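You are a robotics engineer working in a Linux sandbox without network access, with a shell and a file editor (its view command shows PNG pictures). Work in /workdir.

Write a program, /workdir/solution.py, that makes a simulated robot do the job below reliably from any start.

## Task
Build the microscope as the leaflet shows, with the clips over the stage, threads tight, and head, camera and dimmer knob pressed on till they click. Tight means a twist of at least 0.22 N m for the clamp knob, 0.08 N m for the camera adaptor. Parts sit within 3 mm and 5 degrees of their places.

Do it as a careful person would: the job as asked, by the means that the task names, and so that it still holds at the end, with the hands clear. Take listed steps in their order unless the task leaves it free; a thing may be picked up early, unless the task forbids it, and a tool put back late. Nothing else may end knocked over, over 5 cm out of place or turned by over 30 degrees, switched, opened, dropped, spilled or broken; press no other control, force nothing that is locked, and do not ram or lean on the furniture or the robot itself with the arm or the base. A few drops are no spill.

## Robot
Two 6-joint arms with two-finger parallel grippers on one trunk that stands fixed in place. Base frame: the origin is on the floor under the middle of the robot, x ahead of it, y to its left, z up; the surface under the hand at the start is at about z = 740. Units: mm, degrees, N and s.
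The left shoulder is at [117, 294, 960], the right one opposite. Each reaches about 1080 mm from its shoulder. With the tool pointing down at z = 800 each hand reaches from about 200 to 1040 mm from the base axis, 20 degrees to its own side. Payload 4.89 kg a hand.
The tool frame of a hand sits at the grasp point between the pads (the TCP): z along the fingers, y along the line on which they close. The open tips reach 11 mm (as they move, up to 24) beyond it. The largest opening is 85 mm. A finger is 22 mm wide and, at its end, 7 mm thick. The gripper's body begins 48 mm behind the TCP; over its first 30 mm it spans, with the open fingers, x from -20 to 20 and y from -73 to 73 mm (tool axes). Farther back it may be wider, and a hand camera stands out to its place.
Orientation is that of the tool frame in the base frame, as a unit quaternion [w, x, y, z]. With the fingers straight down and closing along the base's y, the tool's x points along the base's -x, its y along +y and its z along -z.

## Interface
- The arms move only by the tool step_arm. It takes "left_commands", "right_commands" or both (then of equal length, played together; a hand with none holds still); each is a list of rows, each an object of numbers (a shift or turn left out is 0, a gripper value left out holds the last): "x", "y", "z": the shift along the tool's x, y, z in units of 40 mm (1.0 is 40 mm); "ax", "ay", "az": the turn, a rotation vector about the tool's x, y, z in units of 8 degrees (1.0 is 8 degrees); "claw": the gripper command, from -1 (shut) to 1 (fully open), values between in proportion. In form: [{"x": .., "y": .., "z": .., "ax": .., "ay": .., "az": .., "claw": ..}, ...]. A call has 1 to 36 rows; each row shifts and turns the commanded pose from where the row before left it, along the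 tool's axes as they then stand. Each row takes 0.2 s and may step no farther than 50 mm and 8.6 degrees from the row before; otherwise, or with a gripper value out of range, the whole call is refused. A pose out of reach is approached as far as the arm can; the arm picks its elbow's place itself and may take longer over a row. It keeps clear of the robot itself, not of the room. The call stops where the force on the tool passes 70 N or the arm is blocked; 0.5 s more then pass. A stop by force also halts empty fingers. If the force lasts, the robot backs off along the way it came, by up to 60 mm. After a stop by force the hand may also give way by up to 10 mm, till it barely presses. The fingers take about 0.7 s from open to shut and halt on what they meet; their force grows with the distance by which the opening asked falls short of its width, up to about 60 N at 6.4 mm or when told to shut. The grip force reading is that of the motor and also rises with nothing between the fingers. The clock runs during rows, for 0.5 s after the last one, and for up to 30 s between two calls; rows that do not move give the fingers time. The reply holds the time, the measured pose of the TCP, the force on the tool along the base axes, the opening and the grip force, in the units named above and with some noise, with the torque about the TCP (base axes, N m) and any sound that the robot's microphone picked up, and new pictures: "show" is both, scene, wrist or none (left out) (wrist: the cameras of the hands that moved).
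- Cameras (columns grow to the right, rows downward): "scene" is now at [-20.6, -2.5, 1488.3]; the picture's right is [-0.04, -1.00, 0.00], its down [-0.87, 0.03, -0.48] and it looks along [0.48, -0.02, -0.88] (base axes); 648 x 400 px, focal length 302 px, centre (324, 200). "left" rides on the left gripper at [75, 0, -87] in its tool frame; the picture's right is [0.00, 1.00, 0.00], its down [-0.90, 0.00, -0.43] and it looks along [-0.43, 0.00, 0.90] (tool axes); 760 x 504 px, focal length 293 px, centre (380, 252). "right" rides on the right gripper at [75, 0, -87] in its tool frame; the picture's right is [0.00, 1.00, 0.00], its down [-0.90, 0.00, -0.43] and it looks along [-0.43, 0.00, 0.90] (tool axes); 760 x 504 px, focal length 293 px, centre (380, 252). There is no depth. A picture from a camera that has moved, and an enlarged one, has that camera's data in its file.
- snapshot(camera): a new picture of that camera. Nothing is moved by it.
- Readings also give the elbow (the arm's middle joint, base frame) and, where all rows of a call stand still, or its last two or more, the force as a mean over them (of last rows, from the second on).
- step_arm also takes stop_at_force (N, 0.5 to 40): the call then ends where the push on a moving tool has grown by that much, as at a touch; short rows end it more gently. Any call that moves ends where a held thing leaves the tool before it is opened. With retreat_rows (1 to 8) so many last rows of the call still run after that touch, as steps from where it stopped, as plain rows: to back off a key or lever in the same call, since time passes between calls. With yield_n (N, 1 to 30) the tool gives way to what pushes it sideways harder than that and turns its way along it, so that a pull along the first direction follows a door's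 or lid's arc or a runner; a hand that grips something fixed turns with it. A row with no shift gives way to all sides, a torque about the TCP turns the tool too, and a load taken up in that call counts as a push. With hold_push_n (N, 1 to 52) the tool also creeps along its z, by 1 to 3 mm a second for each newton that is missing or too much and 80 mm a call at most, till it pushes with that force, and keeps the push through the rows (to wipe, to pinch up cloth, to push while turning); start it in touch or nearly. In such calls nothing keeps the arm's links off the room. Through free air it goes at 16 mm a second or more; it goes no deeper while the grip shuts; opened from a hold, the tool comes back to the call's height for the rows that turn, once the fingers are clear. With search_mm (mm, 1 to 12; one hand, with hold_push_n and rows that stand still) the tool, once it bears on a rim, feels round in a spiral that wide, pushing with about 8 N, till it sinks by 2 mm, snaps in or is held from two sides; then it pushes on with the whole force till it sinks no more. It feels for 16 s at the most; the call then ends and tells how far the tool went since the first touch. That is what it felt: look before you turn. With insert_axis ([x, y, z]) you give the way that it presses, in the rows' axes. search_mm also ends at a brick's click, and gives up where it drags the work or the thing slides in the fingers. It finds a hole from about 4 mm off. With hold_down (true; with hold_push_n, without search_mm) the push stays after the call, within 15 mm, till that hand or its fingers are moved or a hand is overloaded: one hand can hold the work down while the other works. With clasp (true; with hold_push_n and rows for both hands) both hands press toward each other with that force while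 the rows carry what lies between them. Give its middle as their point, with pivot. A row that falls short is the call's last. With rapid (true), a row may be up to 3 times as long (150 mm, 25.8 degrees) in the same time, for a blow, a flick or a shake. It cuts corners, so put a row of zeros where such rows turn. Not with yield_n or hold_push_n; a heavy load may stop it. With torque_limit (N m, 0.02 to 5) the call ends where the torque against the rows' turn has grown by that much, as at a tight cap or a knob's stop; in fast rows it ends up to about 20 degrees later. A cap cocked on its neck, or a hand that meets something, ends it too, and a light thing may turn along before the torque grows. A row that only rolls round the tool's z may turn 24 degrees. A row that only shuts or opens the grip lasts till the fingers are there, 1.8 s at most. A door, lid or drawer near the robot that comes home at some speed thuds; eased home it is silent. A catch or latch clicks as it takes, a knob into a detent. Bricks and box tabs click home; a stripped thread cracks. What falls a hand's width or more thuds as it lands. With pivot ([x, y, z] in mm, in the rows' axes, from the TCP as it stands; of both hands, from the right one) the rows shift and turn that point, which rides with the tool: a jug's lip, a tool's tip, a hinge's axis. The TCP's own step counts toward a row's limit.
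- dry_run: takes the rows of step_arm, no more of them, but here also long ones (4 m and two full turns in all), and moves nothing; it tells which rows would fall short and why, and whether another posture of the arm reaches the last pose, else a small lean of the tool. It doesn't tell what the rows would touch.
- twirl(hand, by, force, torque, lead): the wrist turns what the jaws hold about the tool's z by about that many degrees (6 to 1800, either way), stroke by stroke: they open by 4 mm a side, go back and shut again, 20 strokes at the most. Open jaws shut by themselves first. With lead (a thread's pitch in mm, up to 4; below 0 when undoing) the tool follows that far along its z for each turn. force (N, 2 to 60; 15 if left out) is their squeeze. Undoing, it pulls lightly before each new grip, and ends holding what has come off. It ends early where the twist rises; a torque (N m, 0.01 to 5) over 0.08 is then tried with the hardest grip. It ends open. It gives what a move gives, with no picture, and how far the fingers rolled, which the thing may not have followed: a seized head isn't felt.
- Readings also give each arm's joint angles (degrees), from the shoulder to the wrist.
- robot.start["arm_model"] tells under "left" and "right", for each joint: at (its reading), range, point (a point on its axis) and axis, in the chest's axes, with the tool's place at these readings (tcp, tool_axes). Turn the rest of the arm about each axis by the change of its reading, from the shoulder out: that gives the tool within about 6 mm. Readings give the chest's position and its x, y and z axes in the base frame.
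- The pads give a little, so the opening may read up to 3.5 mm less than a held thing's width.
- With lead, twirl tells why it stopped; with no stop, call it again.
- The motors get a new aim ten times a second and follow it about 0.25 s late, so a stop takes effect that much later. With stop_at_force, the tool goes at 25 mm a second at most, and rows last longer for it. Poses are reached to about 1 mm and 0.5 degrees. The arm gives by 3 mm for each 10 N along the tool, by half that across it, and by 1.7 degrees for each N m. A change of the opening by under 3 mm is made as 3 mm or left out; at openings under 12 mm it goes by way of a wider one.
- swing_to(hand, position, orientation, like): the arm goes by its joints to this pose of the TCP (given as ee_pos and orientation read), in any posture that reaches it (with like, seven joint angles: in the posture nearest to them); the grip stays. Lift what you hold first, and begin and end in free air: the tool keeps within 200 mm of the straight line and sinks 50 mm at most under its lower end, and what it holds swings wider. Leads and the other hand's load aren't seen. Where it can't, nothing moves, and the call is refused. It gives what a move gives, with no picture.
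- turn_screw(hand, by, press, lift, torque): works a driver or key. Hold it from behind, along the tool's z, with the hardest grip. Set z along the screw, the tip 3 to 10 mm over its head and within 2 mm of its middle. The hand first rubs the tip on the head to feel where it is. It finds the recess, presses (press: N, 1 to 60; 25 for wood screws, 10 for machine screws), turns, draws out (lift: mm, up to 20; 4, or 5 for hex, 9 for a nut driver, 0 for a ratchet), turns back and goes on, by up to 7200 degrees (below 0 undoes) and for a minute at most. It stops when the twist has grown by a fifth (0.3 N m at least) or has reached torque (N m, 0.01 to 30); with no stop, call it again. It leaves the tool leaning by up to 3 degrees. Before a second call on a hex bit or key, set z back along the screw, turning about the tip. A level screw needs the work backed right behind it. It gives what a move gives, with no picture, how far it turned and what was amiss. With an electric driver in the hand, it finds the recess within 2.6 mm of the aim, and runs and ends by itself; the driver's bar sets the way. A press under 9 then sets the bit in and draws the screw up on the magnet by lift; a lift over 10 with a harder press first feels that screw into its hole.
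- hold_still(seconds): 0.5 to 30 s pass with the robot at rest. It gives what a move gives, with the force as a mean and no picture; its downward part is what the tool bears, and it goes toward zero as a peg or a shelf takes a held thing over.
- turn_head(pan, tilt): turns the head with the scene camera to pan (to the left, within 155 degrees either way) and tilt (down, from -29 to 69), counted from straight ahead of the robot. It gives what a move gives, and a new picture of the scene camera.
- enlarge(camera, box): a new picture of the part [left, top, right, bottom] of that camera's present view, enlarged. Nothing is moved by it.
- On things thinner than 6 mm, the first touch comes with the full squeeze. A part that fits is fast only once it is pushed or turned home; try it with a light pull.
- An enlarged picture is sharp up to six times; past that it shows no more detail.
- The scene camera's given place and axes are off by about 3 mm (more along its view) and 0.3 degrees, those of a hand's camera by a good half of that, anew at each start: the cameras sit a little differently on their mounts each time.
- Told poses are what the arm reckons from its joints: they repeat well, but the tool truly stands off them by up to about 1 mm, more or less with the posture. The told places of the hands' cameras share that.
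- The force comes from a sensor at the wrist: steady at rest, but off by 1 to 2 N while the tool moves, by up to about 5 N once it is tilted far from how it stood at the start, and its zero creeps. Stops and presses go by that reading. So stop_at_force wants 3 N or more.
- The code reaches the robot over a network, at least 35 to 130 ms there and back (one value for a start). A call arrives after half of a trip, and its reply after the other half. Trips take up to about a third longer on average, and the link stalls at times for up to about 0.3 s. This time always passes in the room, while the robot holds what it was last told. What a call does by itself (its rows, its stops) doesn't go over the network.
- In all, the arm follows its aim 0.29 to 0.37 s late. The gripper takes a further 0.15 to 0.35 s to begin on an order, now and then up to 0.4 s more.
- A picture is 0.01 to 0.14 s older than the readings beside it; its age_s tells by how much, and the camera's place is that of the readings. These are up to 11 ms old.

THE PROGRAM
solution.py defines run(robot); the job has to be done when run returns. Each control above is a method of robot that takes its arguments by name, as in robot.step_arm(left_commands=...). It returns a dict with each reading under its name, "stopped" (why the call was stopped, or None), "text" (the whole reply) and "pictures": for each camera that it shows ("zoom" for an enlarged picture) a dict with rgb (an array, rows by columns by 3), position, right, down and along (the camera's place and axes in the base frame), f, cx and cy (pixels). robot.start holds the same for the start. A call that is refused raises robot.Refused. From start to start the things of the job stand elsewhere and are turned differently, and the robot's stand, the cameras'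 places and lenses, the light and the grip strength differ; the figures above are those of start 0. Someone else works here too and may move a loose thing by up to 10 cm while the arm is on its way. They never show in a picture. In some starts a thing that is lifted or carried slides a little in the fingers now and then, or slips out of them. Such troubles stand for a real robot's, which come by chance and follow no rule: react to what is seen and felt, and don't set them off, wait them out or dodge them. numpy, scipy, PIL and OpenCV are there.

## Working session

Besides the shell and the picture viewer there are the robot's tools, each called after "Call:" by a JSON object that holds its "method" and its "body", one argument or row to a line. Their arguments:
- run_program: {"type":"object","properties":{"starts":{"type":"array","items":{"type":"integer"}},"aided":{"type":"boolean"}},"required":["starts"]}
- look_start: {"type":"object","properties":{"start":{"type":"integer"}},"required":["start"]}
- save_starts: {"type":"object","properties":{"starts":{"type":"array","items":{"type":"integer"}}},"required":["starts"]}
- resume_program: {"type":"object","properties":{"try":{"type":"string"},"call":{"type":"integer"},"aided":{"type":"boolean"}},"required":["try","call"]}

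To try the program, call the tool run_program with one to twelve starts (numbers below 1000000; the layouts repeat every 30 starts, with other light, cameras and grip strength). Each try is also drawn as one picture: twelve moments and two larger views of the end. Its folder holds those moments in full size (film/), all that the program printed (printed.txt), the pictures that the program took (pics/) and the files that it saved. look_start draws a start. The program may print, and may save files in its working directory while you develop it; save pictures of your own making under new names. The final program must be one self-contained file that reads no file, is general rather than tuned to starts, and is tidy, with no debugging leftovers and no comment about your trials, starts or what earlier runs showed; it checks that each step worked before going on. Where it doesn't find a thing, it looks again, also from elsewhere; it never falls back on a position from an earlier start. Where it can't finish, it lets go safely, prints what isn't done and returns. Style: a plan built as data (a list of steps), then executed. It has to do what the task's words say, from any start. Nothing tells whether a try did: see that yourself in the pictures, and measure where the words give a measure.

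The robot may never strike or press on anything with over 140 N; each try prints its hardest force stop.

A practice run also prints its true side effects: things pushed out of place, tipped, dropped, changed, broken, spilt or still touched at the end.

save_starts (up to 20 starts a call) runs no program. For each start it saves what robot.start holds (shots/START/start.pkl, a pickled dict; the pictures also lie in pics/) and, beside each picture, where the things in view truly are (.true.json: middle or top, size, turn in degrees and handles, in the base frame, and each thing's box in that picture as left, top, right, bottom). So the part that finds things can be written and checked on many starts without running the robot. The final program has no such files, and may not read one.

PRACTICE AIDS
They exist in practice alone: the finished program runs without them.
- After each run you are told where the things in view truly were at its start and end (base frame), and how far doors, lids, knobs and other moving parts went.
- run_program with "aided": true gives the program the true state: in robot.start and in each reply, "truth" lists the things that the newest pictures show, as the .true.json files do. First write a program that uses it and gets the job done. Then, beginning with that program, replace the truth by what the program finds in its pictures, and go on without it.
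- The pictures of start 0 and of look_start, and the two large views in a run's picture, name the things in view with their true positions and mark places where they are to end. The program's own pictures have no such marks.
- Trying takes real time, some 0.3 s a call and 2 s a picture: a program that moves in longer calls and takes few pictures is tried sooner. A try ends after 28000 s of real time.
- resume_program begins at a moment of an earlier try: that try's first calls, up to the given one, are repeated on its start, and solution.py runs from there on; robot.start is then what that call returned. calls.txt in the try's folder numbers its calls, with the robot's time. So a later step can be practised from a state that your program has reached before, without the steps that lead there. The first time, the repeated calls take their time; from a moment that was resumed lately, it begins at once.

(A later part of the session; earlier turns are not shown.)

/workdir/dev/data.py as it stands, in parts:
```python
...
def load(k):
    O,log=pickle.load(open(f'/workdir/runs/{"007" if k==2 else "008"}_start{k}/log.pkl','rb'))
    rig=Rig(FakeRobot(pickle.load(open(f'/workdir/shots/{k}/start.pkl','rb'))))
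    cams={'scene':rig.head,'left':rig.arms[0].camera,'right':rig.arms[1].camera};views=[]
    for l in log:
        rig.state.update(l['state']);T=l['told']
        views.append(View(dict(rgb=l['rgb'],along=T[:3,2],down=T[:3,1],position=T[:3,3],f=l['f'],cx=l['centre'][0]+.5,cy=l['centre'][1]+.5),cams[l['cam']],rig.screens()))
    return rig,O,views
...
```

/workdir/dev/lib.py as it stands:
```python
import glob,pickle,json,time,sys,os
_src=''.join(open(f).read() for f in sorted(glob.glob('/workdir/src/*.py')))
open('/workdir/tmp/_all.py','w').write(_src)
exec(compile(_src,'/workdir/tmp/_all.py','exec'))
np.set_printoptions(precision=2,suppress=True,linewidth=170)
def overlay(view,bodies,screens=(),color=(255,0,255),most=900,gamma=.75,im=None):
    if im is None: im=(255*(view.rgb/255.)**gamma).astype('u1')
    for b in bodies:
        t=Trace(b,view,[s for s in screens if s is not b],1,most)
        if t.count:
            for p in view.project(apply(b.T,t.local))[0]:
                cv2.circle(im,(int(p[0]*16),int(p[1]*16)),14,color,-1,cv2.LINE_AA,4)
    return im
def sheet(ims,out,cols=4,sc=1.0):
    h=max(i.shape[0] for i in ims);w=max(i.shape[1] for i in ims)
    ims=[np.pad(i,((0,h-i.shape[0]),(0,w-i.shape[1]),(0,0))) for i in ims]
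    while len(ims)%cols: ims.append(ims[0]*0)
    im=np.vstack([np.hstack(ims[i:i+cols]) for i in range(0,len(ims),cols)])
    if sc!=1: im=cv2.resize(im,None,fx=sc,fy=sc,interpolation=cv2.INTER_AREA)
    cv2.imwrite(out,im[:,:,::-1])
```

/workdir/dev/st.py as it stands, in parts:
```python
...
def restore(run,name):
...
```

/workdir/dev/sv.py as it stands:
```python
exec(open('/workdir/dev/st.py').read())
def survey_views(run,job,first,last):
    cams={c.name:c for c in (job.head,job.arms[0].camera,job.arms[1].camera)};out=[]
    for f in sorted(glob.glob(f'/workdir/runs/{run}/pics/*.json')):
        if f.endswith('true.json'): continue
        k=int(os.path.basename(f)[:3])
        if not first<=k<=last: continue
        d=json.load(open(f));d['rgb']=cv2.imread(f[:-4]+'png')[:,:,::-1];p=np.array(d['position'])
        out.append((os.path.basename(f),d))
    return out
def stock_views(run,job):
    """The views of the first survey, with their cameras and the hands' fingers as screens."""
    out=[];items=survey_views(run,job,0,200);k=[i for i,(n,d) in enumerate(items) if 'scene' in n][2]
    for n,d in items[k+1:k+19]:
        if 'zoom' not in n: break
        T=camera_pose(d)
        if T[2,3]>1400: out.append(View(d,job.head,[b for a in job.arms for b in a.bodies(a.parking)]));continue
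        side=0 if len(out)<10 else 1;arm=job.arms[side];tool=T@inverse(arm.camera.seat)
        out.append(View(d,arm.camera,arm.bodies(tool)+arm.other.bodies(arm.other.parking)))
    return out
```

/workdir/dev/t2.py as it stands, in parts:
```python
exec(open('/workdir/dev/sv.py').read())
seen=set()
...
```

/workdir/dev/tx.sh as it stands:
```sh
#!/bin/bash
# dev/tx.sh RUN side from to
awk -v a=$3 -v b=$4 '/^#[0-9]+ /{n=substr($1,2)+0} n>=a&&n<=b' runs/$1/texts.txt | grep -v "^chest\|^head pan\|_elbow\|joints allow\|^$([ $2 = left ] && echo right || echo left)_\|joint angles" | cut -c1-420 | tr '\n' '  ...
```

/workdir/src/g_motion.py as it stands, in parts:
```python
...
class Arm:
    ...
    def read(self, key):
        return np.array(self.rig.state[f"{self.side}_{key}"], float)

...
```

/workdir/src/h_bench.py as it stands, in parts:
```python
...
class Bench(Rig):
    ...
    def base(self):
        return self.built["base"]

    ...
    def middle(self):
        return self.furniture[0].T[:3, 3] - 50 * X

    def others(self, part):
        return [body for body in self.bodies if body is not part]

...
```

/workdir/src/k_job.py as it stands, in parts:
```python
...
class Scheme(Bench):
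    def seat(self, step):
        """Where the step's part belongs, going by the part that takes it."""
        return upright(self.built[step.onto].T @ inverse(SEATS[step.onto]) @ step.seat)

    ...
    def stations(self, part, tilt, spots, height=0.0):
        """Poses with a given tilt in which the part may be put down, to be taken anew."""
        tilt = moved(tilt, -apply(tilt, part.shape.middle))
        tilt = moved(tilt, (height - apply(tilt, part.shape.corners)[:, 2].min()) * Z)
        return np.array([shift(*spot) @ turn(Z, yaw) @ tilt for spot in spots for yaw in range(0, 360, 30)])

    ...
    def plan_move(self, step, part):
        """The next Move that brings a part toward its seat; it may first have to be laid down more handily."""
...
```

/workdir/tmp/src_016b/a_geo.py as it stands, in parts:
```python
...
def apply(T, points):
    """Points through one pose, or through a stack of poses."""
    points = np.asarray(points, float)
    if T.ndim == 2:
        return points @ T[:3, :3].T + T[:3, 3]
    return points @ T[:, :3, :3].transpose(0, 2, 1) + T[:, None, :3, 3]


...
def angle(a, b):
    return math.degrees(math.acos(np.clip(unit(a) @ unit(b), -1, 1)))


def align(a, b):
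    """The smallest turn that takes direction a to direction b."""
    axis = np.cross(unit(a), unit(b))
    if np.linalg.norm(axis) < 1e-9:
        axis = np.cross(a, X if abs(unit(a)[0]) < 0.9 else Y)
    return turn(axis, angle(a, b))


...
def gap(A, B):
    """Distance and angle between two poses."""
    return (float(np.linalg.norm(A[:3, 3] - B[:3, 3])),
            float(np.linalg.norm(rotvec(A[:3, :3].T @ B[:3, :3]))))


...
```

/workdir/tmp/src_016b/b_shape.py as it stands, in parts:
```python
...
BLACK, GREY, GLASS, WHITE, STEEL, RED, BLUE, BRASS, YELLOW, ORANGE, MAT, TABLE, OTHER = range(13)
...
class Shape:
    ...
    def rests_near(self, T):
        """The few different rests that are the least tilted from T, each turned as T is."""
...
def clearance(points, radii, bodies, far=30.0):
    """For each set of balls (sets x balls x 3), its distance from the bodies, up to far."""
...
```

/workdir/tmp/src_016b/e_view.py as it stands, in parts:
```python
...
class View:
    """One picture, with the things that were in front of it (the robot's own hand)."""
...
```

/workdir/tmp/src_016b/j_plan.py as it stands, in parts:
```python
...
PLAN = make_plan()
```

View /workdir/runs/017_start7/film.png

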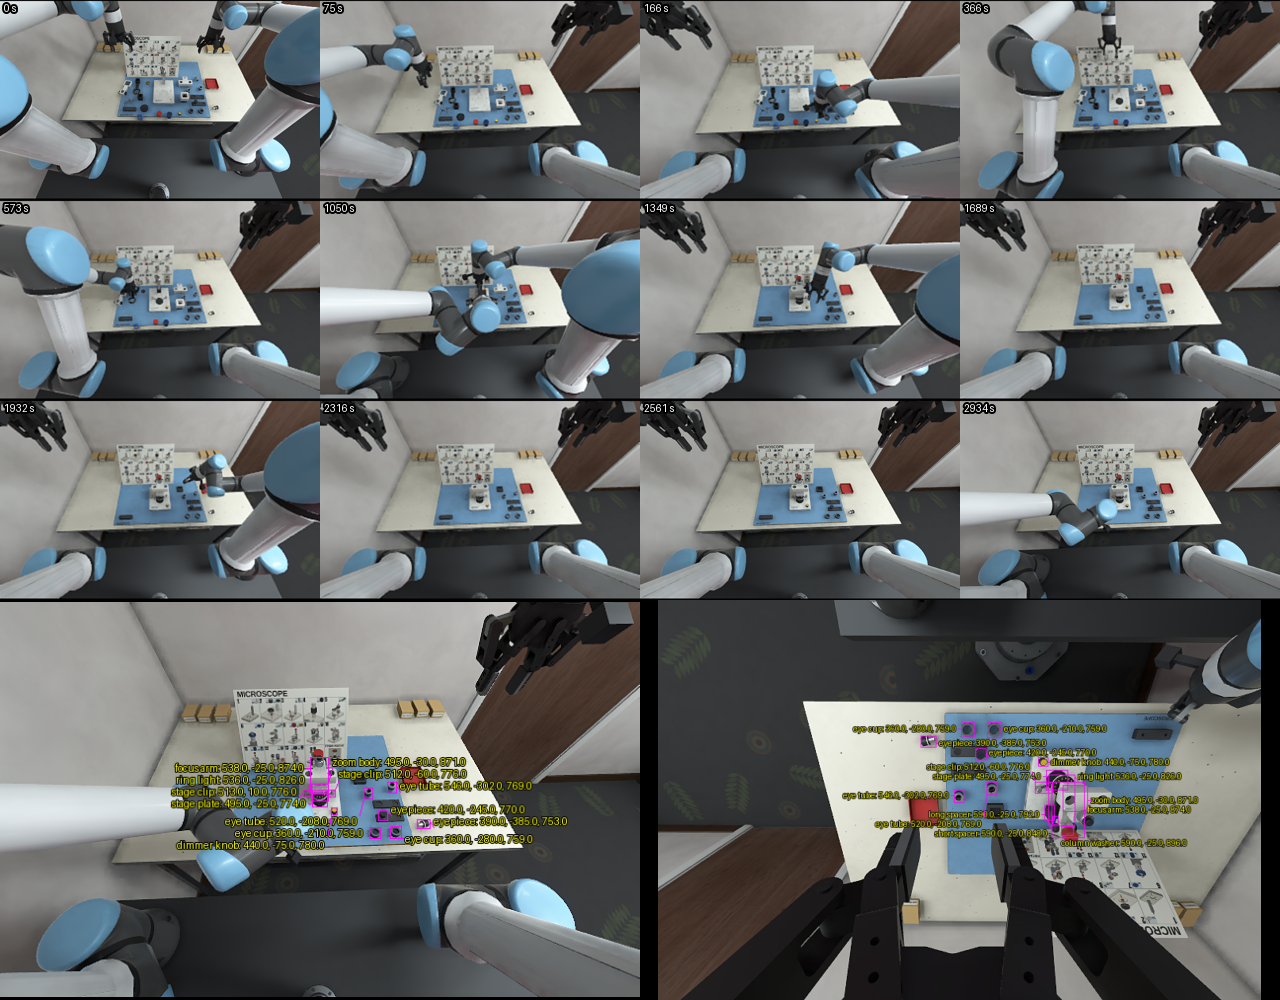

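```bash
cd /workdir; awk '/^== 1 /{exit} {print}' runs/017_start10/log.txt | cut -c1-420; cat dev/v.py
```

```text
 stock 20 of 20 t 151 [('camera adaptor', 590, -189, 762, 92), ('eye tube', 409, -272, 753, 79), ('stage clip', 309, 282, 756, 89), ('stage clip', 547, 355, 755, 88), ('dimmer knob', 487, -45, 757, 174)] ['scrap tray', 'head rack', 'tube rack', 'eyepiece rack', 'clip rack']
== 0 dimmer knob call 71 t 151 real 218
 161s inspect True [515.1 -75.1 774.5] 88.50 ERR [315.1  41.9  24.5] tilt 88 90 [1]
 161s TROUBLE there is no room to take the dimmer knob
 189s inspect False [515.1 -75.1 774.5] 88.50 ERR [315.1  41.9  24.5] tilt 88 90 [2]
 197s inspect True [490.1 -55.8 769.2] 89.90 ERR [290.1  61.2  19.2] tilt 90 90 [3]
 197s TROUBLE there is no room to take the dimmer knob
 222s inspect True [509.2 -89.5 779.2] 0.50 [4]
 222s move right w 40 open 54.00 cost 2.81 slants [1. 1.] tip [20.  0. 20.] cam -180 to [ 702. -179.  750.] 1
 227s hover 0.48 [ 0.33  0.12 -0.4 ] 0.25 [5]
 233s grip 39.90 40 55.7 [0.1 0.1 0.3]
 254s inspect False [490.1 -55.8 769.2] 89.90 ERR [290.1  61.2  19.2] tilt 90 90 [6]
 261s inspect False [490.1 -55.8 769.2] 89.90 ERR [290.1  61.2  19.2] tilt 90 90 [7]
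 287s inspect False [512.8 -94.9 769.2] 130.60 ERR [312.8  22.   19.2] tilt 131 90 [8]
 295s inspect False [512.8 -94.9 769.2] 130.60 ERR [312.8  22.   19.2] tilt 131 90 [9]
 stock 20 of 20 t 350 [('zoom body', 278, -72, 774, 75), ('camera adaptor', 589, -188, 763, 89), ('eye tube', 409, -272, 753, 79), ('stage clip', 310, 281, 758, 96), ('stage clip', 548, 355, 755, 85), ('dimmer knob', 200, -117, 748, 89)] ['scrap tray', 'head rack', 'tube rack', 'eyepiece rack', 'clip rack']
 386s inspect True [ 201.  -116.   750.1] 94.50 ERR [1.  1.1 0.1] tilt 94 90 [10]
 386s move left w 20 open 34.00 cost 7.19 slants [4. 0.] tip [ 2.9 -0.6  8.5] cam -35 to [ 415. -160.  759.] 90
 402s hover 0.29 [-1.07  0.3   0.6 ] 0.19 ERR [-0.1  1.3  0.8] tilt 94 90 [11]
 408s grip 19.50 20 56.3 [-0.2 -0.2  0.9]
 439s inspect True [ 422.6 -165.4  760.2] 90.70 ERR [1.5 0.6 0.2] tilt 91 90 [12]
 439s move right w 20 open 34.00 cost 18.02 slants [46. 45.] tip [0.1 3.  8. ] cam -32 to [ 556. -149.  749.] 0
 448s hover 0.35 [-0.29 -0.54 -0.25] 0.14 ERR [ 1.2  0.1 -0. ] tilt 91 90 [13]
 454s grip 19.10 20 56.7 [ 3.1 -1.8  3. ]
 474s inspect True [ 557.9 -148.7  756.8] 178.30 ERR [ 0.9  0.3 -0.2] tilt 178 180 [14]
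 474s move right w 20 open 26.00 cost 20.83 slants [43. 45.] tip [ 0.4 -3.   6. ] cam -26 to [ 414. -161.  762.] 90
 488s hover 0.34 [ 0.57 -0.43  0.55] 0.08 ERR [ 1.5 -0.1  0.3] tilt 178 180 [15]
 493s grip 19.50 20 56.5 [ 0.1 -0.3  0.5]
 520s inspect True [ 421.5 -162.3  759.9] 89.70 ERR [ 1.4  0.7 -0.1] tilt 90 90 [16]
 520s move right w 20 open 34.00 cost 17.85 slants [45. 45.] tip [ 0.6 -2.9  8. ] cam -48 to [ 556. -149.  749.] 0
 524s hover 0.49 [-0.12 -0.13  0.31] 0.11 ERR [1.3 0.6 0.2] tilt 90 90 [17]
 529s grip 19.50 20 57.0 [ 4.7 -0.9  4. ]
 549s inspect True [ 557.  -149.6  756.6] 0.20 ERR [ 1.   0.4 -0.4] tilt 0 0 [18]
 549s move right w 20 open 34.00 cost 5.82 slants [0. 0.] tip [0.  0.  4.5] cam -177 to [340.  25. 771.] 0
 553s hover 0.50 [0.1  0.1  0.09] 0.03 ERR [ 1.1  0.5 -0.3] tilt 0 0 [19]
 559s grip 19.50 20 56.6 [-0.3  0.5 -0.1]
 570s track 0.45 134 [ 0.99  0.07 -0.  ] 0.05
 570s track 0.36 114 [-0.18  0.22 -0.  ] -0.00
 570s line up 0.31 194 [-0.53 -0.21  0.46]
 570s load [0.48, 0.48, 0.49, 0.47, 0.35, 0.39, 0.48, 0.26, 0.15, 0.14, 0.14, 0.09] 301 [-0.9   0.59  1.  ] [0.05 0.02 0.03] ERR [1.  1.  0.1] tilt 0 0 PRIOR [ 1.9  0.4 -0.9] [20]
 575s touch 2.34 10 [-0.4  0.9  1.3]
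 577s down 2.34 [-0.3 -0.2  1.4]
 580s track 0.56 143 [ 0.05 -0.28 -0.  ] -0.04
 580s track 0.53 70 [ 0.17  0.06 -0.  ] 0.11
 580s line up 0.29 138 [-0.2  -0.19  1.18]
 580s check [0.51, 0.51, 0.5, 0.16] 376 [-0.07 -0.15  2.01] [ 0.02 -0.14 -0.02] lean 0.51 0.59 ERR [ 1.3  0.4 -0.2] tilt 0 0 [21]
 580s colours 0.75 2.01
   # 253 step_arm 40 | heard: snap
 590s pressed 1.04 snap [-1.  -0.1  1.5]
 593s track 0.52 186 [-0.39 -0.1  -0.  ] -0.07
 593s track 0.51 91 [ 0.2  0.2 -0. ] 0.08
 593s line up 0.29 137 [-0.03 -0.38  1.08]
 593s check [0.53, 0.53, 0.16, 0.15] 376 [-0.17  0.08  0.84] [-0.05 -0.17 -0.03] lean 0.52 0.58 ERR [ 0.9  0.8 -0.3] tilt 0 0 [22]
 593s colours 0.78 0.84
# dev/v.py RUN n n n ... -> tmp/a.png
import sys,glob,cv2,numpy as np,os
ims=[];run=None
for a in sys.argv[1:]:
    if '_start' in a: run=a
    else: ims+=[cv2.imread(f) for f in sorted(glob.glob(f'/workdir/runs/{run}/n{int(a):03d}_*.jpg'))]
w=int(os.environ.get('W',506));cols=int(os.environ.get('C',3))
ims=[cv2.resize(i,(w,w*504//760),interpolation=cv2.INTER_AREA) for i in ims]
while len(ims)%cols: ims.append(ims[0]*0)
cv2.imwrite('/workdir/tmp/a.png',np.vstack([np.hstack(ims[i:i+cols]) for i in range(0,len(ims),cols)]))
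```

View /workdir/runs/017_start10/film.png

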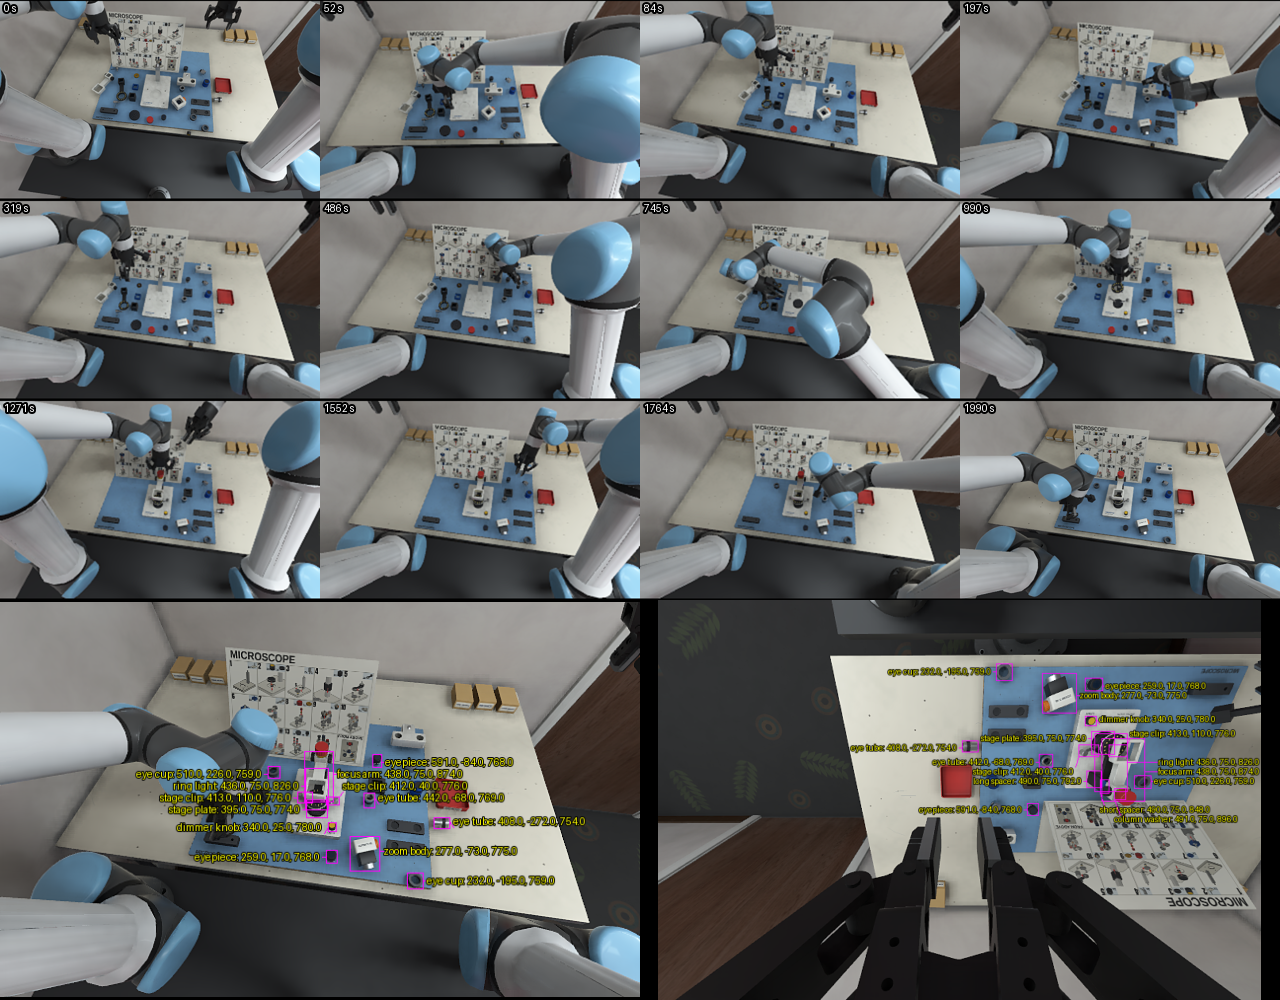

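```bash
cd /workdir; sed -n 52,92p runs/017_start10/calls.txt | tr '\n' ';'; echo; bash dev/tx.sh 017_start10 right 54 90 | cut -c1-260; echo; bash dev/tx.sh 017_start10 left 54 90 | cut -c1-100 | awk '{print $1,$5,$7,$8,$9}' | uniq -f2; python - <<'E'
import pickle,glob,json,os
for f in sorted(glob.glob('/workdir/runs/017_start10/n00[1-4].pkl')):
    P=pickle.load(open(f,'rb'))
    print(f[-8:],[(t['name'],t.get('centre'),t.get('tilt')) for t in P['truth'] or [] if t['name'] in('zoom body',)])
E
```

```text
52 91.3 s enlarge;53 93.4 s step_arm;54 93.4 s enlarge;55 96.8 s step_arm;56 96.8 s enlarge;57 99.0 s step_arm;58 99.0 s enlarge;59 102.3 s step_arm;60 102.4 s enlarge;61 104.5 s step_arm;62 104.6 s enlarge;63 106.5 s step_arm;64 106.6 s enlarge;65 111.1 s step_arm;66 111.2 s enlarge;67 114.1 s step_arm;68 147.6 s step_arm;69 147.7 s enlarge;70 151.0 s step_arm;71 151.1 s enlarge;72 156.3 s step_arm;73 156.3 s enlarge;74 161.2 s step_arm;75 161.2 s enlarge;76 185.8 s step_arm;77 185.8 s enlarge;78 189.2 s step_arm;79 189.2 s enlarge;80 194.1 s step_arm;81 194.1 s enlarge;82 196.9 s step_arm;83 197.0 s enlarge;84 219.2 s step_arm;85 219.2 s enlarge;86 222.4 s step_arm;87 222.4 s enlarge;88 227.3 s step_arm;89 227.3 s enlarge;90 228.5 s step_arm;91 230.4 s step_arm;92 233.0 s step_arm;
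#55 step_arm {} t: 96.8 ee_pos: [319.9, -223.7, 976.8] orientation: [0.0, 0.0, 1.0, -0.002] force: [0.3, -0.4, 0.0] moment: [0.06, 0.04, 0.0] opening: 85.3 gripper_force: 0.0
#57 step_arm {} t: 99.0 ee_pos: [330.2, -24.1, 976.0] orientation: [0.0, 0.0, 1.0, -0.001] force: [0.2, -0.1, 0.0] moment: [0.0, 0.03, 0.0] opening: 85.3 gripper_force: 0.1
#59 step_arm {} t: 102.3 ee_pos: [419.3, -263.4, 976.6] orientation: [0.0, 0.706, 0.708, 0.001] force: [-0.2, 0.0, 0.1] moment: [-0.01, -0.03, 0.01] opening: 85.3 gripper_force: 0.1
#61 step_arm {} t: 104.5 ee_pos: [419.8, -53.2, 976.3] orientation: [0.001, 0.706, 0.708, 0.001] force: [-0.5, 0.0, -0.1] moment: [0.0, -0.08, 0.01] opening: 85.3 gripper_force: 0.1
#63 step_arm {} t: 106.5 ee_pos: [590.3, -164.0, 976.3] orientation: [-0.001, 0.706, 0.708, 0.001] force: [-0.3, -0.1, 0.2] moment: [-0.02, -0.02, 0.01] opening: 85.3 gripper_force: 0.1
#65 step_arm {} t: 111.1 ee_pos: [587.4, -197.1, 976.2] orientation: [-0.001, -0.382, 0.924, 0.0] force: [0.1, 0.3, 0.2] moment: [-0.05, 0.02, 0.0] opening: 85.3 gripper_force: 0.0
#67 step_arm {} t: 114.1 ee_pos: [339.3, -300.1, 1299.7] orientation: [0.003, 0.0, 1.0, 0.001] force: [0.0, -0.2, -0.2] moment: [0.02, 0.02, 0.01] opening: 85.3 gripper_force: 0.2
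#68 step_arm {} t: 147.6 ee_pos: [309.3, -1.9, 887.8] orientation: [0.25, 0.249, 0.933, -0.069] force: [-0.9, 1.3, 0.3] moment: [-0.17, -0.1, -0.05] opening: 85.3 gripper_force: 0.2
#70 step_arm {} t: 151.0 ee_pos: [372.7, 16.3, 888.7] orientation: [0.129, 0.837, 0.483, -0.223] force: [0.2, -1.6, 0.1] moment: [0.19, 0.0, -0.1] opening: 85.3 gripper_force: 0.0
#72 step_arm {} t: 156.3 ee_pos: [487.5, -45.5, 839.1] orientation: [0.128, 0.836, 0.484, -0.224] force: [0.8, -2.0, 0.3] moment: [0.27, 0.05, -0.13] opening: 85.3 gripper_force: 0.1
#74 step_arm {} t: 161.2 ee_pos: [517.1, -64.5, 832.9] orientation: [0.043, 0.258, 0.965, -0.012] force: [-0.9, 0.8, 0.2] moment: [-0.14, -0.14, 0.01] opening: 85.3 gripper_force: 0.1
#76 step_arm {} t: 185.8 ee_pos: [531.9, -45.5, 893.8] orientation: [0.132, 0.838, 0.481, -0.224] force: [0.7, -1.9, 0.0] moment: [0.23, 0.06, -0.14] opening: 85.3 gripper_force: 0.0
#78 step_arm {} t: 189.2 ee_pos: [514.0, -138.4, 828.1] orientation: [-0.122, 0.697, 0.697, 0.122] force: [0.1, 0.5, 0.5] moment: [-0.09, 0.02, 0.01] opening: 85.3 gripper_force: 0.0
#80 step_arm {} t: 194.1 ee_pos: [514.1, -76.0, 857.1] orientation: [0.251, 0.251, 0.932, -0.068] force: [-1.1, 1.0, 0.0] moment: [-0.14, -0.15, 0.0] opening: 85.3 gripper_force: 0.1
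#82 step_arm {} t: 196.9 ee_pos: [515.0, -77.1, 856.9] orientation: [0.25, -0.249, 0.933, 0.065] force: [-0.8, 2.2, 0.1] moment: [-0.3, -0.08, -0.14] opening: 85.3 gripper_force: 0.0
#84 step_arm {} t: 219.2 ee_pos: [478.9, -108.7, 900.6] orientation: [0.25, -0.25, 0.933, 0.066] force: [-0.9, 2.6, 0.0] moment: [-0.35, -0.09, -0.17] opening: 85.3 gripper_force: 0.1
#86 step_arm {} t: 222.4 ee_pos: [509.7, -20.6, 885.1] orientation: [0.123, 0.697, -0.696, 0.121] force: [-0.7, -0.6, 0.0] moment: [0.08, -0.12, 0.02] opening: 85.3 gripper_force: 0.1
#88 step_arm {} t: 227.3 ee_pos: [526.8, -90.4, 841.9] orientation: [-0.004, -0.001, 1.0, 0.001] force: [-0.5, 0.0, -0.1] moment: [-0.01, -0.08, 0.02] opening: 54.4 gripper_force: 0.0
#90 step_arm {} t: 228.5 ee_pos: [526.7, -89.1, 825.1] orientation: [-0.008, -0.001, 1.0, 0.001] force: [-0.7, 0.0, 0.7] moment: [0.01, -0.1, 0.02] opening: 54.4 gripper_force: 0.0 

#55 96.8 [340.8, 299.4, 1299.6]
#57 99.0 [340.7, 299.5, 1299.6]
#59 102.3 [340.8, 299.4, 1299.6]
#61 104.5 [340.6, 299.5, 1299.6]
#63 106.5 [340.9, 299.4, 1299.7]
#65 111.1 [340.8, 299.4, 1299.6]
#67 114.1 [340.7, 299.4, 1299.6]
#68 147.6 [340.7, 299.5, 1299.6]
#70 151.0 [340.7, 299.4, 1299.7]
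#76 185.8 [340.8, 299.4, 1299.6]
#78 189.2 [340.8, 299.5, 1299.7]
#80 194.1 [340.7, 299.5, 1299.6]
#82 196.9 [340.8, 299.4, 1299.6]
#84 219.2 [340.7, 299.3, 1299.7]
#86 222.4 [340.7, 299.6, 1299.6]
#88 227.3 [340.7, 299.4, 1299.7]
#90 228.5 [340.8, 299.4, 1299.6]
n001.pkl [('zoom body', [277.0, -73.0, 775.0], 76)]
n002.pkl [('zoom body', [277.0, -73.0, 775.0], 76)]
n003.pkl [('zoom body', [277.0, -73.0, 775.0], 76)]
n004.pkl [('zoom body', [277.0, -73.0, 775.0], 76)]
```

```bash
cd /workdir; export OMP_NUM_THREADS=1; python - <<'E'
import glob,json,os,cv2,numpy as np
fs=sorted(f for f in glob.glob('/workdir/runs/017_start10/pics/*.png'))
out=[]
for f in fs[:46]:
    d=json.load(open(f[:-3]+'json'));t=f[:-3]+'true.json'
    z=None
    if os.path.exists(t):
        T=json.load(open(t));T=T if isinstance(T,list) else T.get('things',T)
        z=[(x.get('centre'),x.get('tilt')) for x in T if x['name']=='zoom body']
    print(os.path.basename(f),np.round(d['position']),z)
E
ls runs/017_start10/film | head -30
```

```text
000_left.png [ 430.  312. 1093.] None
000_right.png [ 580. -196. 1109.] None
000_scene.png [ -22.    7. 1488.] None
006_scene.png [-1.700e+01 -1.000e+00  1.492e+03] None
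007_zoom.png [-1.700e+01 -1.000e+00  1.492e+03] None
010_zoom.png [444.  92. 953.] None
012_zoom.png [380. 218. 904.] None
015_zoom.png [380.  92. 964.] None
017_zoom.png [ 366.   79. 1004.] None
020_zoom.png [301.  49. 944.] None
022_zoom.png [382. -47. 915.] None
027_zoom.png [447.  68. 952.] None
029_zoom.png [384. -61. 903.] None
032_zoom.png [383.  65. 963.] None
034_zoom.png [ 365.   78. 1003.] None
037_zoom.png [300. 108. 943.] None
039_zoom.png [382. 207. 914.] None
042_scene.png [ -18.   12. 1492.] None
043_zoom.png [ -18.   12. 1492.] None
044_zoom.png [ -18.   12. 1492.] None
045_zoom.png [ -18.   12. 1492.] None
046_zoom.png [ -18.   12. 1492.] None
048_zoom.png [ 410.  251. 1063.] None
051_zoom.png [ 430.  462. 1063.] None
053_zoom.png [ 311.  377. 1070.] None
056_zoom.png [ 257.  177. 1063.] None
058_zoom.png [ 421.  344. 1063.] None
061_zoom.png [ 421.  134. 1062.] None
065_zoom.png [ 413.  -98. 1063.] None
067_zoom.png [ 433. -308. 1063.] None
070_zoom.png [ 246. -223. 1064.] None
072_zoom.png [ 257.  -23. 1063.] None
075_zoom.png [ 420. -188. 1064.] None
077_zoom.png [ 421.   22. 1063.] None
079_zoom.png [ 592.  -88. 1063.] None
082_zoom.png [ 535. -249. 1063.] None
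086_zoom.png [217.  53. 926.] None
088_zoom.png [429. 111. 927.] None
091_zoom.png [543.  49. 877.] None
093_zoom.png [447. -23. 912.] None
096_zoom.png [588.  49. 931.] None
098_zoom.png [516. -96. 935.] None
100_zoom.png [421. -21. 894.] None
103_zoom.png [ 422. -131.  895.] None
106_zoom.png [ 386. -162.  938.] None
108_zoom.png [512. -61. 992.] None
00_0s.png
01_52s.png
02_84s.png
03_197s.png
04_319s.png
05_486s.png
06_745s.png
07_990s.png
08_1271s.png
09_1552s.png
10_1764s.png
11_1990s.png
```

```bash
cd /workdir; export OMP_NUM_THREADS=1; python - <<'E'
exec(open('/workdir/dev/sv.py').read())
ims=[]
for n in ('072','077','079','086','088','091'):
    im=cv2.imread(f'runs/017_start10/pics/{n}_zoom.png')[:,:,::-1];im=(255*(im/255.)**.75).astype('u1').copy();cv2.putText(im,n,(5,30),0,1,(255,255,0),2);ims.append(im)
sheet(ims,'tmp/a.png',3,.66)
job=restore('017_start10','s00')
for b in job.loose: print(b.shape.name,b.middle.round())
E
grep -n -A22 '^#68 ' runs/017_start10/texts.txt | cut -c1-200; grep -A22 '^#70 ' runs/017_start10/texts.txt | grep -i 'right_joint\|heard\|stopp'
```

```text
ring light [406. 276. 764.]
head [509. -89. 780.]
zoom body [341. -56. 786.]
focus arm [433. 388. 768.]
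camera [ 505. -206.  767.]
long spacer [359. 201. 770.]
short spacer [434. 201. 758.]
clamp knob [244.  86. 760.]
stage plate [261. 172. 756.]
column washer [519. 211. 754.]
eye tube [443. -68. 768.]
eye cup [ 285. -137.  759.]
eye cup [ 233. -195.  759.]
eyepiece [593. -83. 768.]
eyepiece [260.  17. 768.]
camera adaptor [ 590. -189.  763.]
eye tube [ 410. -273.  753.]
stage clip [310. 283. 756.]
stage clip [548. 355. 755.]
dimmer knob [487. -46. 757.]
749:#68 step_arm {}
750-t: 147.6
751-left_ee_pos: [340.7, 299.5, 1299.6]
752-left_orientation: [-0.003, -0.002, 1.0, -0.001]
753-left_force: [0.0, -0.6, 1.1]
754-left_moment: [0.08, 0.0, 0.01]
755-left_opening: 85.3
756-left_gripper_force: 0.1
757-left_joint angles: [-2.8, -23.1, 0.0, 83.9, 60.5, 89.9, -2.6]
758-left_elbow: [-105.9, 405.0, 1350.9]
759-right_ee_pos: [309.3, -1.9, 887.8]
760-right_orientation: [0.25, 0.249, 0.933, -0.069]
761-right_force: [-0.9, 1.3, 0.3]
762-right_moment: [-0.17, -0.1, -0.05]
763-right_opening: 85.3
764-right_gripper_force: 0.2
765-right_joint angles: [57.7, 14.3, 0.0, 120.6, 136.0, 120.1, 87.2]
766-right_elbow: [109.9, -328.0, 1371.9]
767-right joints allow a turn about the tool's z of: [80.0, -260.0]
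768-chest position: [-0.1, 0.2, 960.2]
769-chest axes: [[1.0, 0.0, 0.0], [0.0, 1.0, 0.0], [0.0, 0.0, 1.0]]
770-head pan, tilt: [9.8, 58.4]
771-#70 step_arm {}
right_joint angles: [43.6, 29.4, 0.0, 88.5, 89.1, 98.0, 165.7]
```

View /workdir/tmp/a.png

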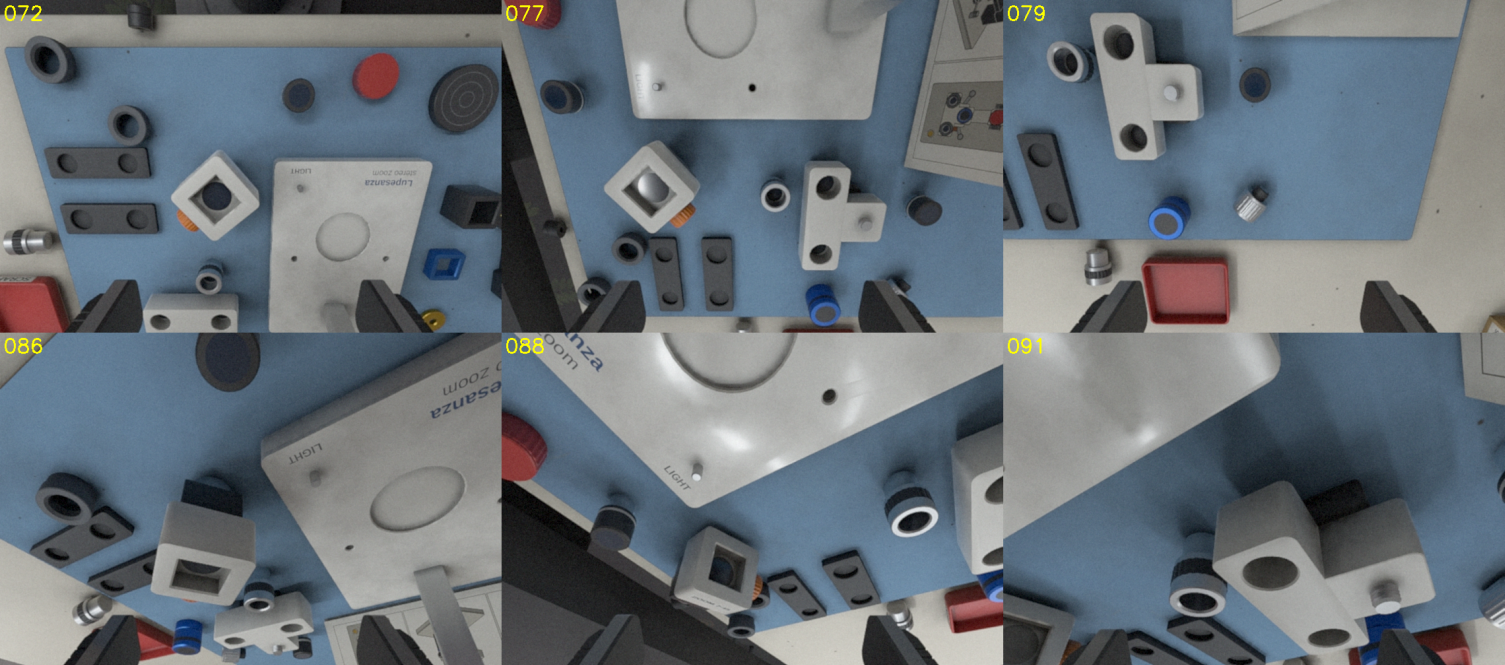

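```bash
cd /workdir; export OMP_NUM_THREADS=1; python - <<'E'
exec(open('/workdir/dev/sv.py').read())
job=restore('017_start10','s00')
ims=[]
z=[b for b in job.loose if b.shape.name in('zoom body','eye cup','eyepiece')]
for n,d in survey_views('017_start10',job,86,88):
    ims.append(overlay(View(d,job.arms[1].camera),z))
sheet(ims,'tmp/a.png',2,1)
E
sed -n '/^#70 /,/^#76 /p' runs/017_start10/texts.txt | grep -v "^left\|chest\|head pan" | cut -c1-200
```

```text
#70 step_arm {}
t: 151.0
right_ee_pos: [372.7, 16.3, 888.7]
right_orientation: [0.129, 0.837, 0.483, -0.223]
right_force: [0.2, -1.6, 0.1]
right_moment: [0.19, 0.0, -0.1]
right_opening: 85.3
right_gripper_force: 0.0
right_joint angles: [43.6, 29.4, 0.0, 88.5, 89.1, 98.0, 165.7]
right_elbow: [205.8, -270.9, 1330.1]
right joints allow a turn about the tool's z of: [10.0, -340.0]
#72 step_arm {}
t: 156.3
right_ee_pos: [487.5, -45.5, 839.1]
right_orientation: [0.128, 0.836, 0.484, -0.224]
right_force: [0.8, -2.0, 0.3]
right_moment: [0.27, 0.05, -0.13]
right_opening: 85.3
right_gripper_force: 0.1
right_joint angles: [33.2, 36.0, 0.0, 86.2, 95.1, 103.0, 156.3]
right_elbow: [264.9, -277.3, 1304.1]
right joints allow a turn about the tool's z of: [10.0, -330.0]
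#74 step_arm {}
t: 161.2
right_ee_pos: [517.1, -64.5, 832.9]
right_orientation: [0.043, 0.258, 0.965, -0.012]
right_force: [-0.9, 0.8, 0.2]
right_moment: [-0.14, -0.14, 0.01]
right_opening: 85.3
right_gripper_force: 0.1
right_joint angles: [26.3, 24.8, 0.0, 110.2, 137.8, 94.2, 56.1]
right_elbow: [217.0, -334.8, 1346.1]
right joints allow a turn about the tool's z of: [110.0, -230.0]
#76 step_arm {}
```

View /workdir/tmp/a.png

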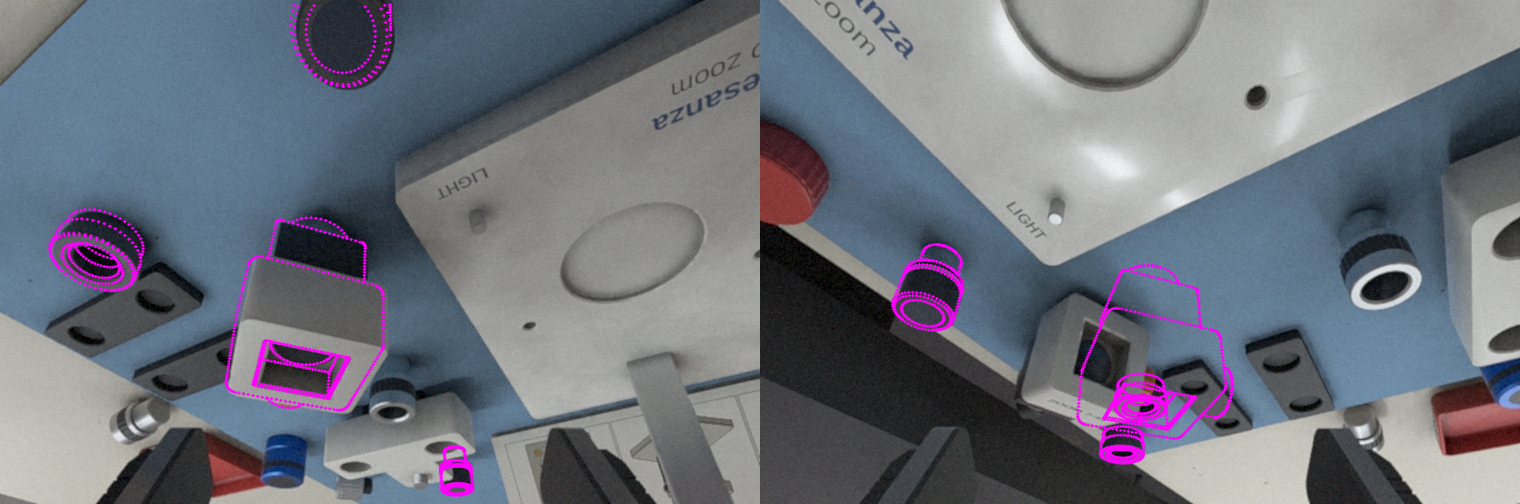

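```bash
cd /workdir; export OMP_NUM_THREADS=1; cat > dev/rests.py <<'E'
exec(open('/workdir/dev/st.py').read())
names=sys.argv[1].split(',');rng=np.random.default_rng(int(os.environ.get('S',0)))
for i,step in enumerate(PLAN):
    if step.name.startswith('right') or not(names==['all'] or step.shape.name in names or str(i) in names): continue
    sh=step.shape;ups=[]
    for R in sh.rests:
        u=R[2,:3].copy()
        if sh.symmetry==0: u=np.array([np.hypot(u[0],u[1]),0,u[2]])
        if sh.symmetry==90: u=np.array([max(abs(u[0]),abs(u[1])),min(abs(u[0]),abs(u[1])),u[2]])
        if sh.flips: u[2]=abs(u[2])
        for g in ups:
            if angle(g[0],u)<15: g[1]+=1;break
        else: ups.append([u,1])
    for u,n in ups:
        if u[2]>.99: continue
        res=[]
        for rep in range(int(os.environ.get('N',2))):
            job=restore('017_start14',f's{i:02d}')
            part=next(p for p in job.loose if p.shape is sh)
            for _ in range(200):
                T=job.stations(part,align(u,Z),[np.array([rng.uniform(360,620),rng.uniform(-280,280),job.base.T[2,3]])])[rng.integers(12)]
                if clearance(apply(T,sh.skin)[None],0.,[b for b in job.others(part) if b.shape.materials[0] not in(MAT,TABLE)],60.)[0]>35: break
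            part.T=T;chain=[]
            for k in range(6):
                try: m=job.plan_move(step,part)
                except Trouble as e: chain.append('FAIL');break
                chain.append(f'{m.hold.width:g}:{m.cost:.0f}');part.T=m.goal
                if gap(m.goal,job.seat(step))[0]<=1: break
                if not(part.T[2,2]>.99):
                    R=sh.rests_near(part.T)[0];part.T=job.stations(part,R,[np.append(part.middle[:2],job.base.T[2,3])])[0]
            else: chain.append('LOOP')
            res.append('>'.join(chain))
        print(sh.name,u.round(2),f'{n}%',res,flush=True)
E
(timeout 570 python dev/rests.py 0,1,2,4,6,8,9,12,13,14,16,18 > tmp/r1.txt 2>&1 &) ; timeout 570 python dev/rests.py 10,11,5,7 > tmp/r2.txt 2>&1; cat tmp/r1.txt tmp/r2.txt
```

```text
dimmer knob [ 0.  0. -1.] 21% ['FAIL', '20:16>20:18>20:6']
dimmer knob [1. 0. 0.] 63% ['20:18>20:6', '20:18>20:6']
ring light [ 0.15 -0.   -0.99] 37% ['FAIL', 'FAIL']
ring light [-0.11 -0.99  0.01] 17% ['FAIL', 'FAIL']
ring light [-0.11  0.99  0.  ] 8% ['FAIL', 'FAIL']
ring light [-0.04 -0.92 -0.39] 1% ['FAIL', 'FAIL']
ring light [ 0.1  -0.45 -0.89] 1% ['FAIL', 'FAIL']
ring light [-0.08 -0.65  0.75] 2% ['22:11', '34:17>22:7']
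ring light [-0.08  0.65  0.76] 1% ['22:11', 'FAIL']
ring light [-0.03  0.87 -0.49] 1% ['FAIL', 'FAIL']
focus arm [ 0.15 -0.   -0.99] 39% ['FAIL', 'FAIL']
focus arm [ 0.01 -1.    0.03] 14% ['FAIL', 'FAIL']
focus arm [0.01 1.   0.  ] 7% ['FAIL', 'FAIL']
focus arm [-0.03  0.29  0.96] 1% ['28:6', '28:5']
focus arm [-0.04 -0.39  0.92] 3% ['28:6', '28:6']
focus arm [-0.03 -0.8   0.59] 1% ['FAIL', '28:10']
focus arm [ 0.12 -0.3  -0.95] 1% ['FAIL', 'FAIL']
focus arm [-0.03  0.83  0.56] 1% ['28:13', 'FAIL']
zoom body [ 0. -0. -1.] 16% ['54:11>54:8', 'FAIL']
zoom body [-0.13  0.9   0.42] 11% ['54:7', '54:7']
zoom body [-0.   -0.98  0.21] 20% ['54:8', '54:12>54:4']
zoom body [ 0.98 -0.    0.21] 30% ['FAIL', 'FAIL']
zoom body [-0.98 -0.    0.21] 17% ['FAIL', 'FAIL']
zoom body [-0.52  0.81  0.26] 2% ['54:9', '54:12>54:3']
zoom body [0.52 0.81 0.26] 1% ['54:12>54:3', '54:9']
zoom body [0.13 0.9  0.42] 2% ['54:8', '54:7']
head [ 0.17  0.   -0.99] 36% ['40:8>40:12>40:4', '40:8>40:12>40:4']
head [1. 0. 0.] 12% ['40:14>40:3', '40:13>40:3']
head [-1.  0.  0.] 1% ['40:13>40:3', '40:15>40:4']
head [-0.64 -0.77 -0.  ] 5% ['FAIL', '74.5:16>40:3']
head [ 0.71 -0.   -0.71] 1% ['40:5>40:12>40:3', '40:5>40:12>40:3']
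head [0.6 0.  0.8] 2% ['40:6', '40:6']
head [-0.64  0.77  0.  ] 1% ['74.5:16>40:3', 'FAIL']
head [ 0.88 -0.    0.48] 1% ['40:10>40:4', '40:10>40:3']
```

```bash
cd /workdir; sleep 200; cat tmp/r1.txt; pgrep -f rests.py
```

```text
dimmer knob [ 0.  0. -1.] 21% ['FAIL', '20:16>20:18>20:6']
dimmer knob [1. 0. 0.] 63% ['20:18>20:6', '20:18>20:6']
stage plate [ 0.  0. -1.] 50% ['FAIL', 'FAIL']
stage plate [1. 0. 0.] 1% ['56:16>56:8', '56:16>56:8']
stage clip [-0. -0. -1.] 8% ['14:21>14.4:18', '14:21>14.4:18']
stage clip [-0.07  1.    0.02] 37% ['14.4:18', '14.4:16']
stage clip [-0.07 -1.    0.02] 39% ['14.4:17', '14.4:16']
stage clip [0.5  0.87 0.02] 3% ['1.2:11>14.4:17', '1.2:11>14.4:17']
stage clip [-0.41  0.54  0.74] 1% ['14.4:8', '14.4:8']
stage clip [0.73 0.68 0.02] 2% ['1.2:12>14.4:17', '1.2:12>14.4:17']
stage clip [ 0.49 -0.87  0.02] 4% ['1.2:12>14.4:14', '1.2:12>14.4:14']
stage clip [0.19 0.98 0.02] 1% ['14.4:9>14.4:17', '14.4:9>14.4:17']
stage clip [ 0.99 -0.16  0.02] 3% ['14.4:13', '14.4:14']
stage clip [ 0.75 -0.66  0.02] 2% ['14.4:14', '1.2:13>14.4:14']
long spacer [1. 0. 0.] 75% ['34:9', '34:10']
short spacer [1. 0. 0.] 27% ['34:12', '34:12']
column washer [1. 0. 0.] 2% ['FAIL', 'FAIL']
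clamp knob [ 0.  0. -1.] 27% ['33.7:13>33.7:14>33.7:4', '33.7:10>33.7:14>33.7:4']
6366
6369
```

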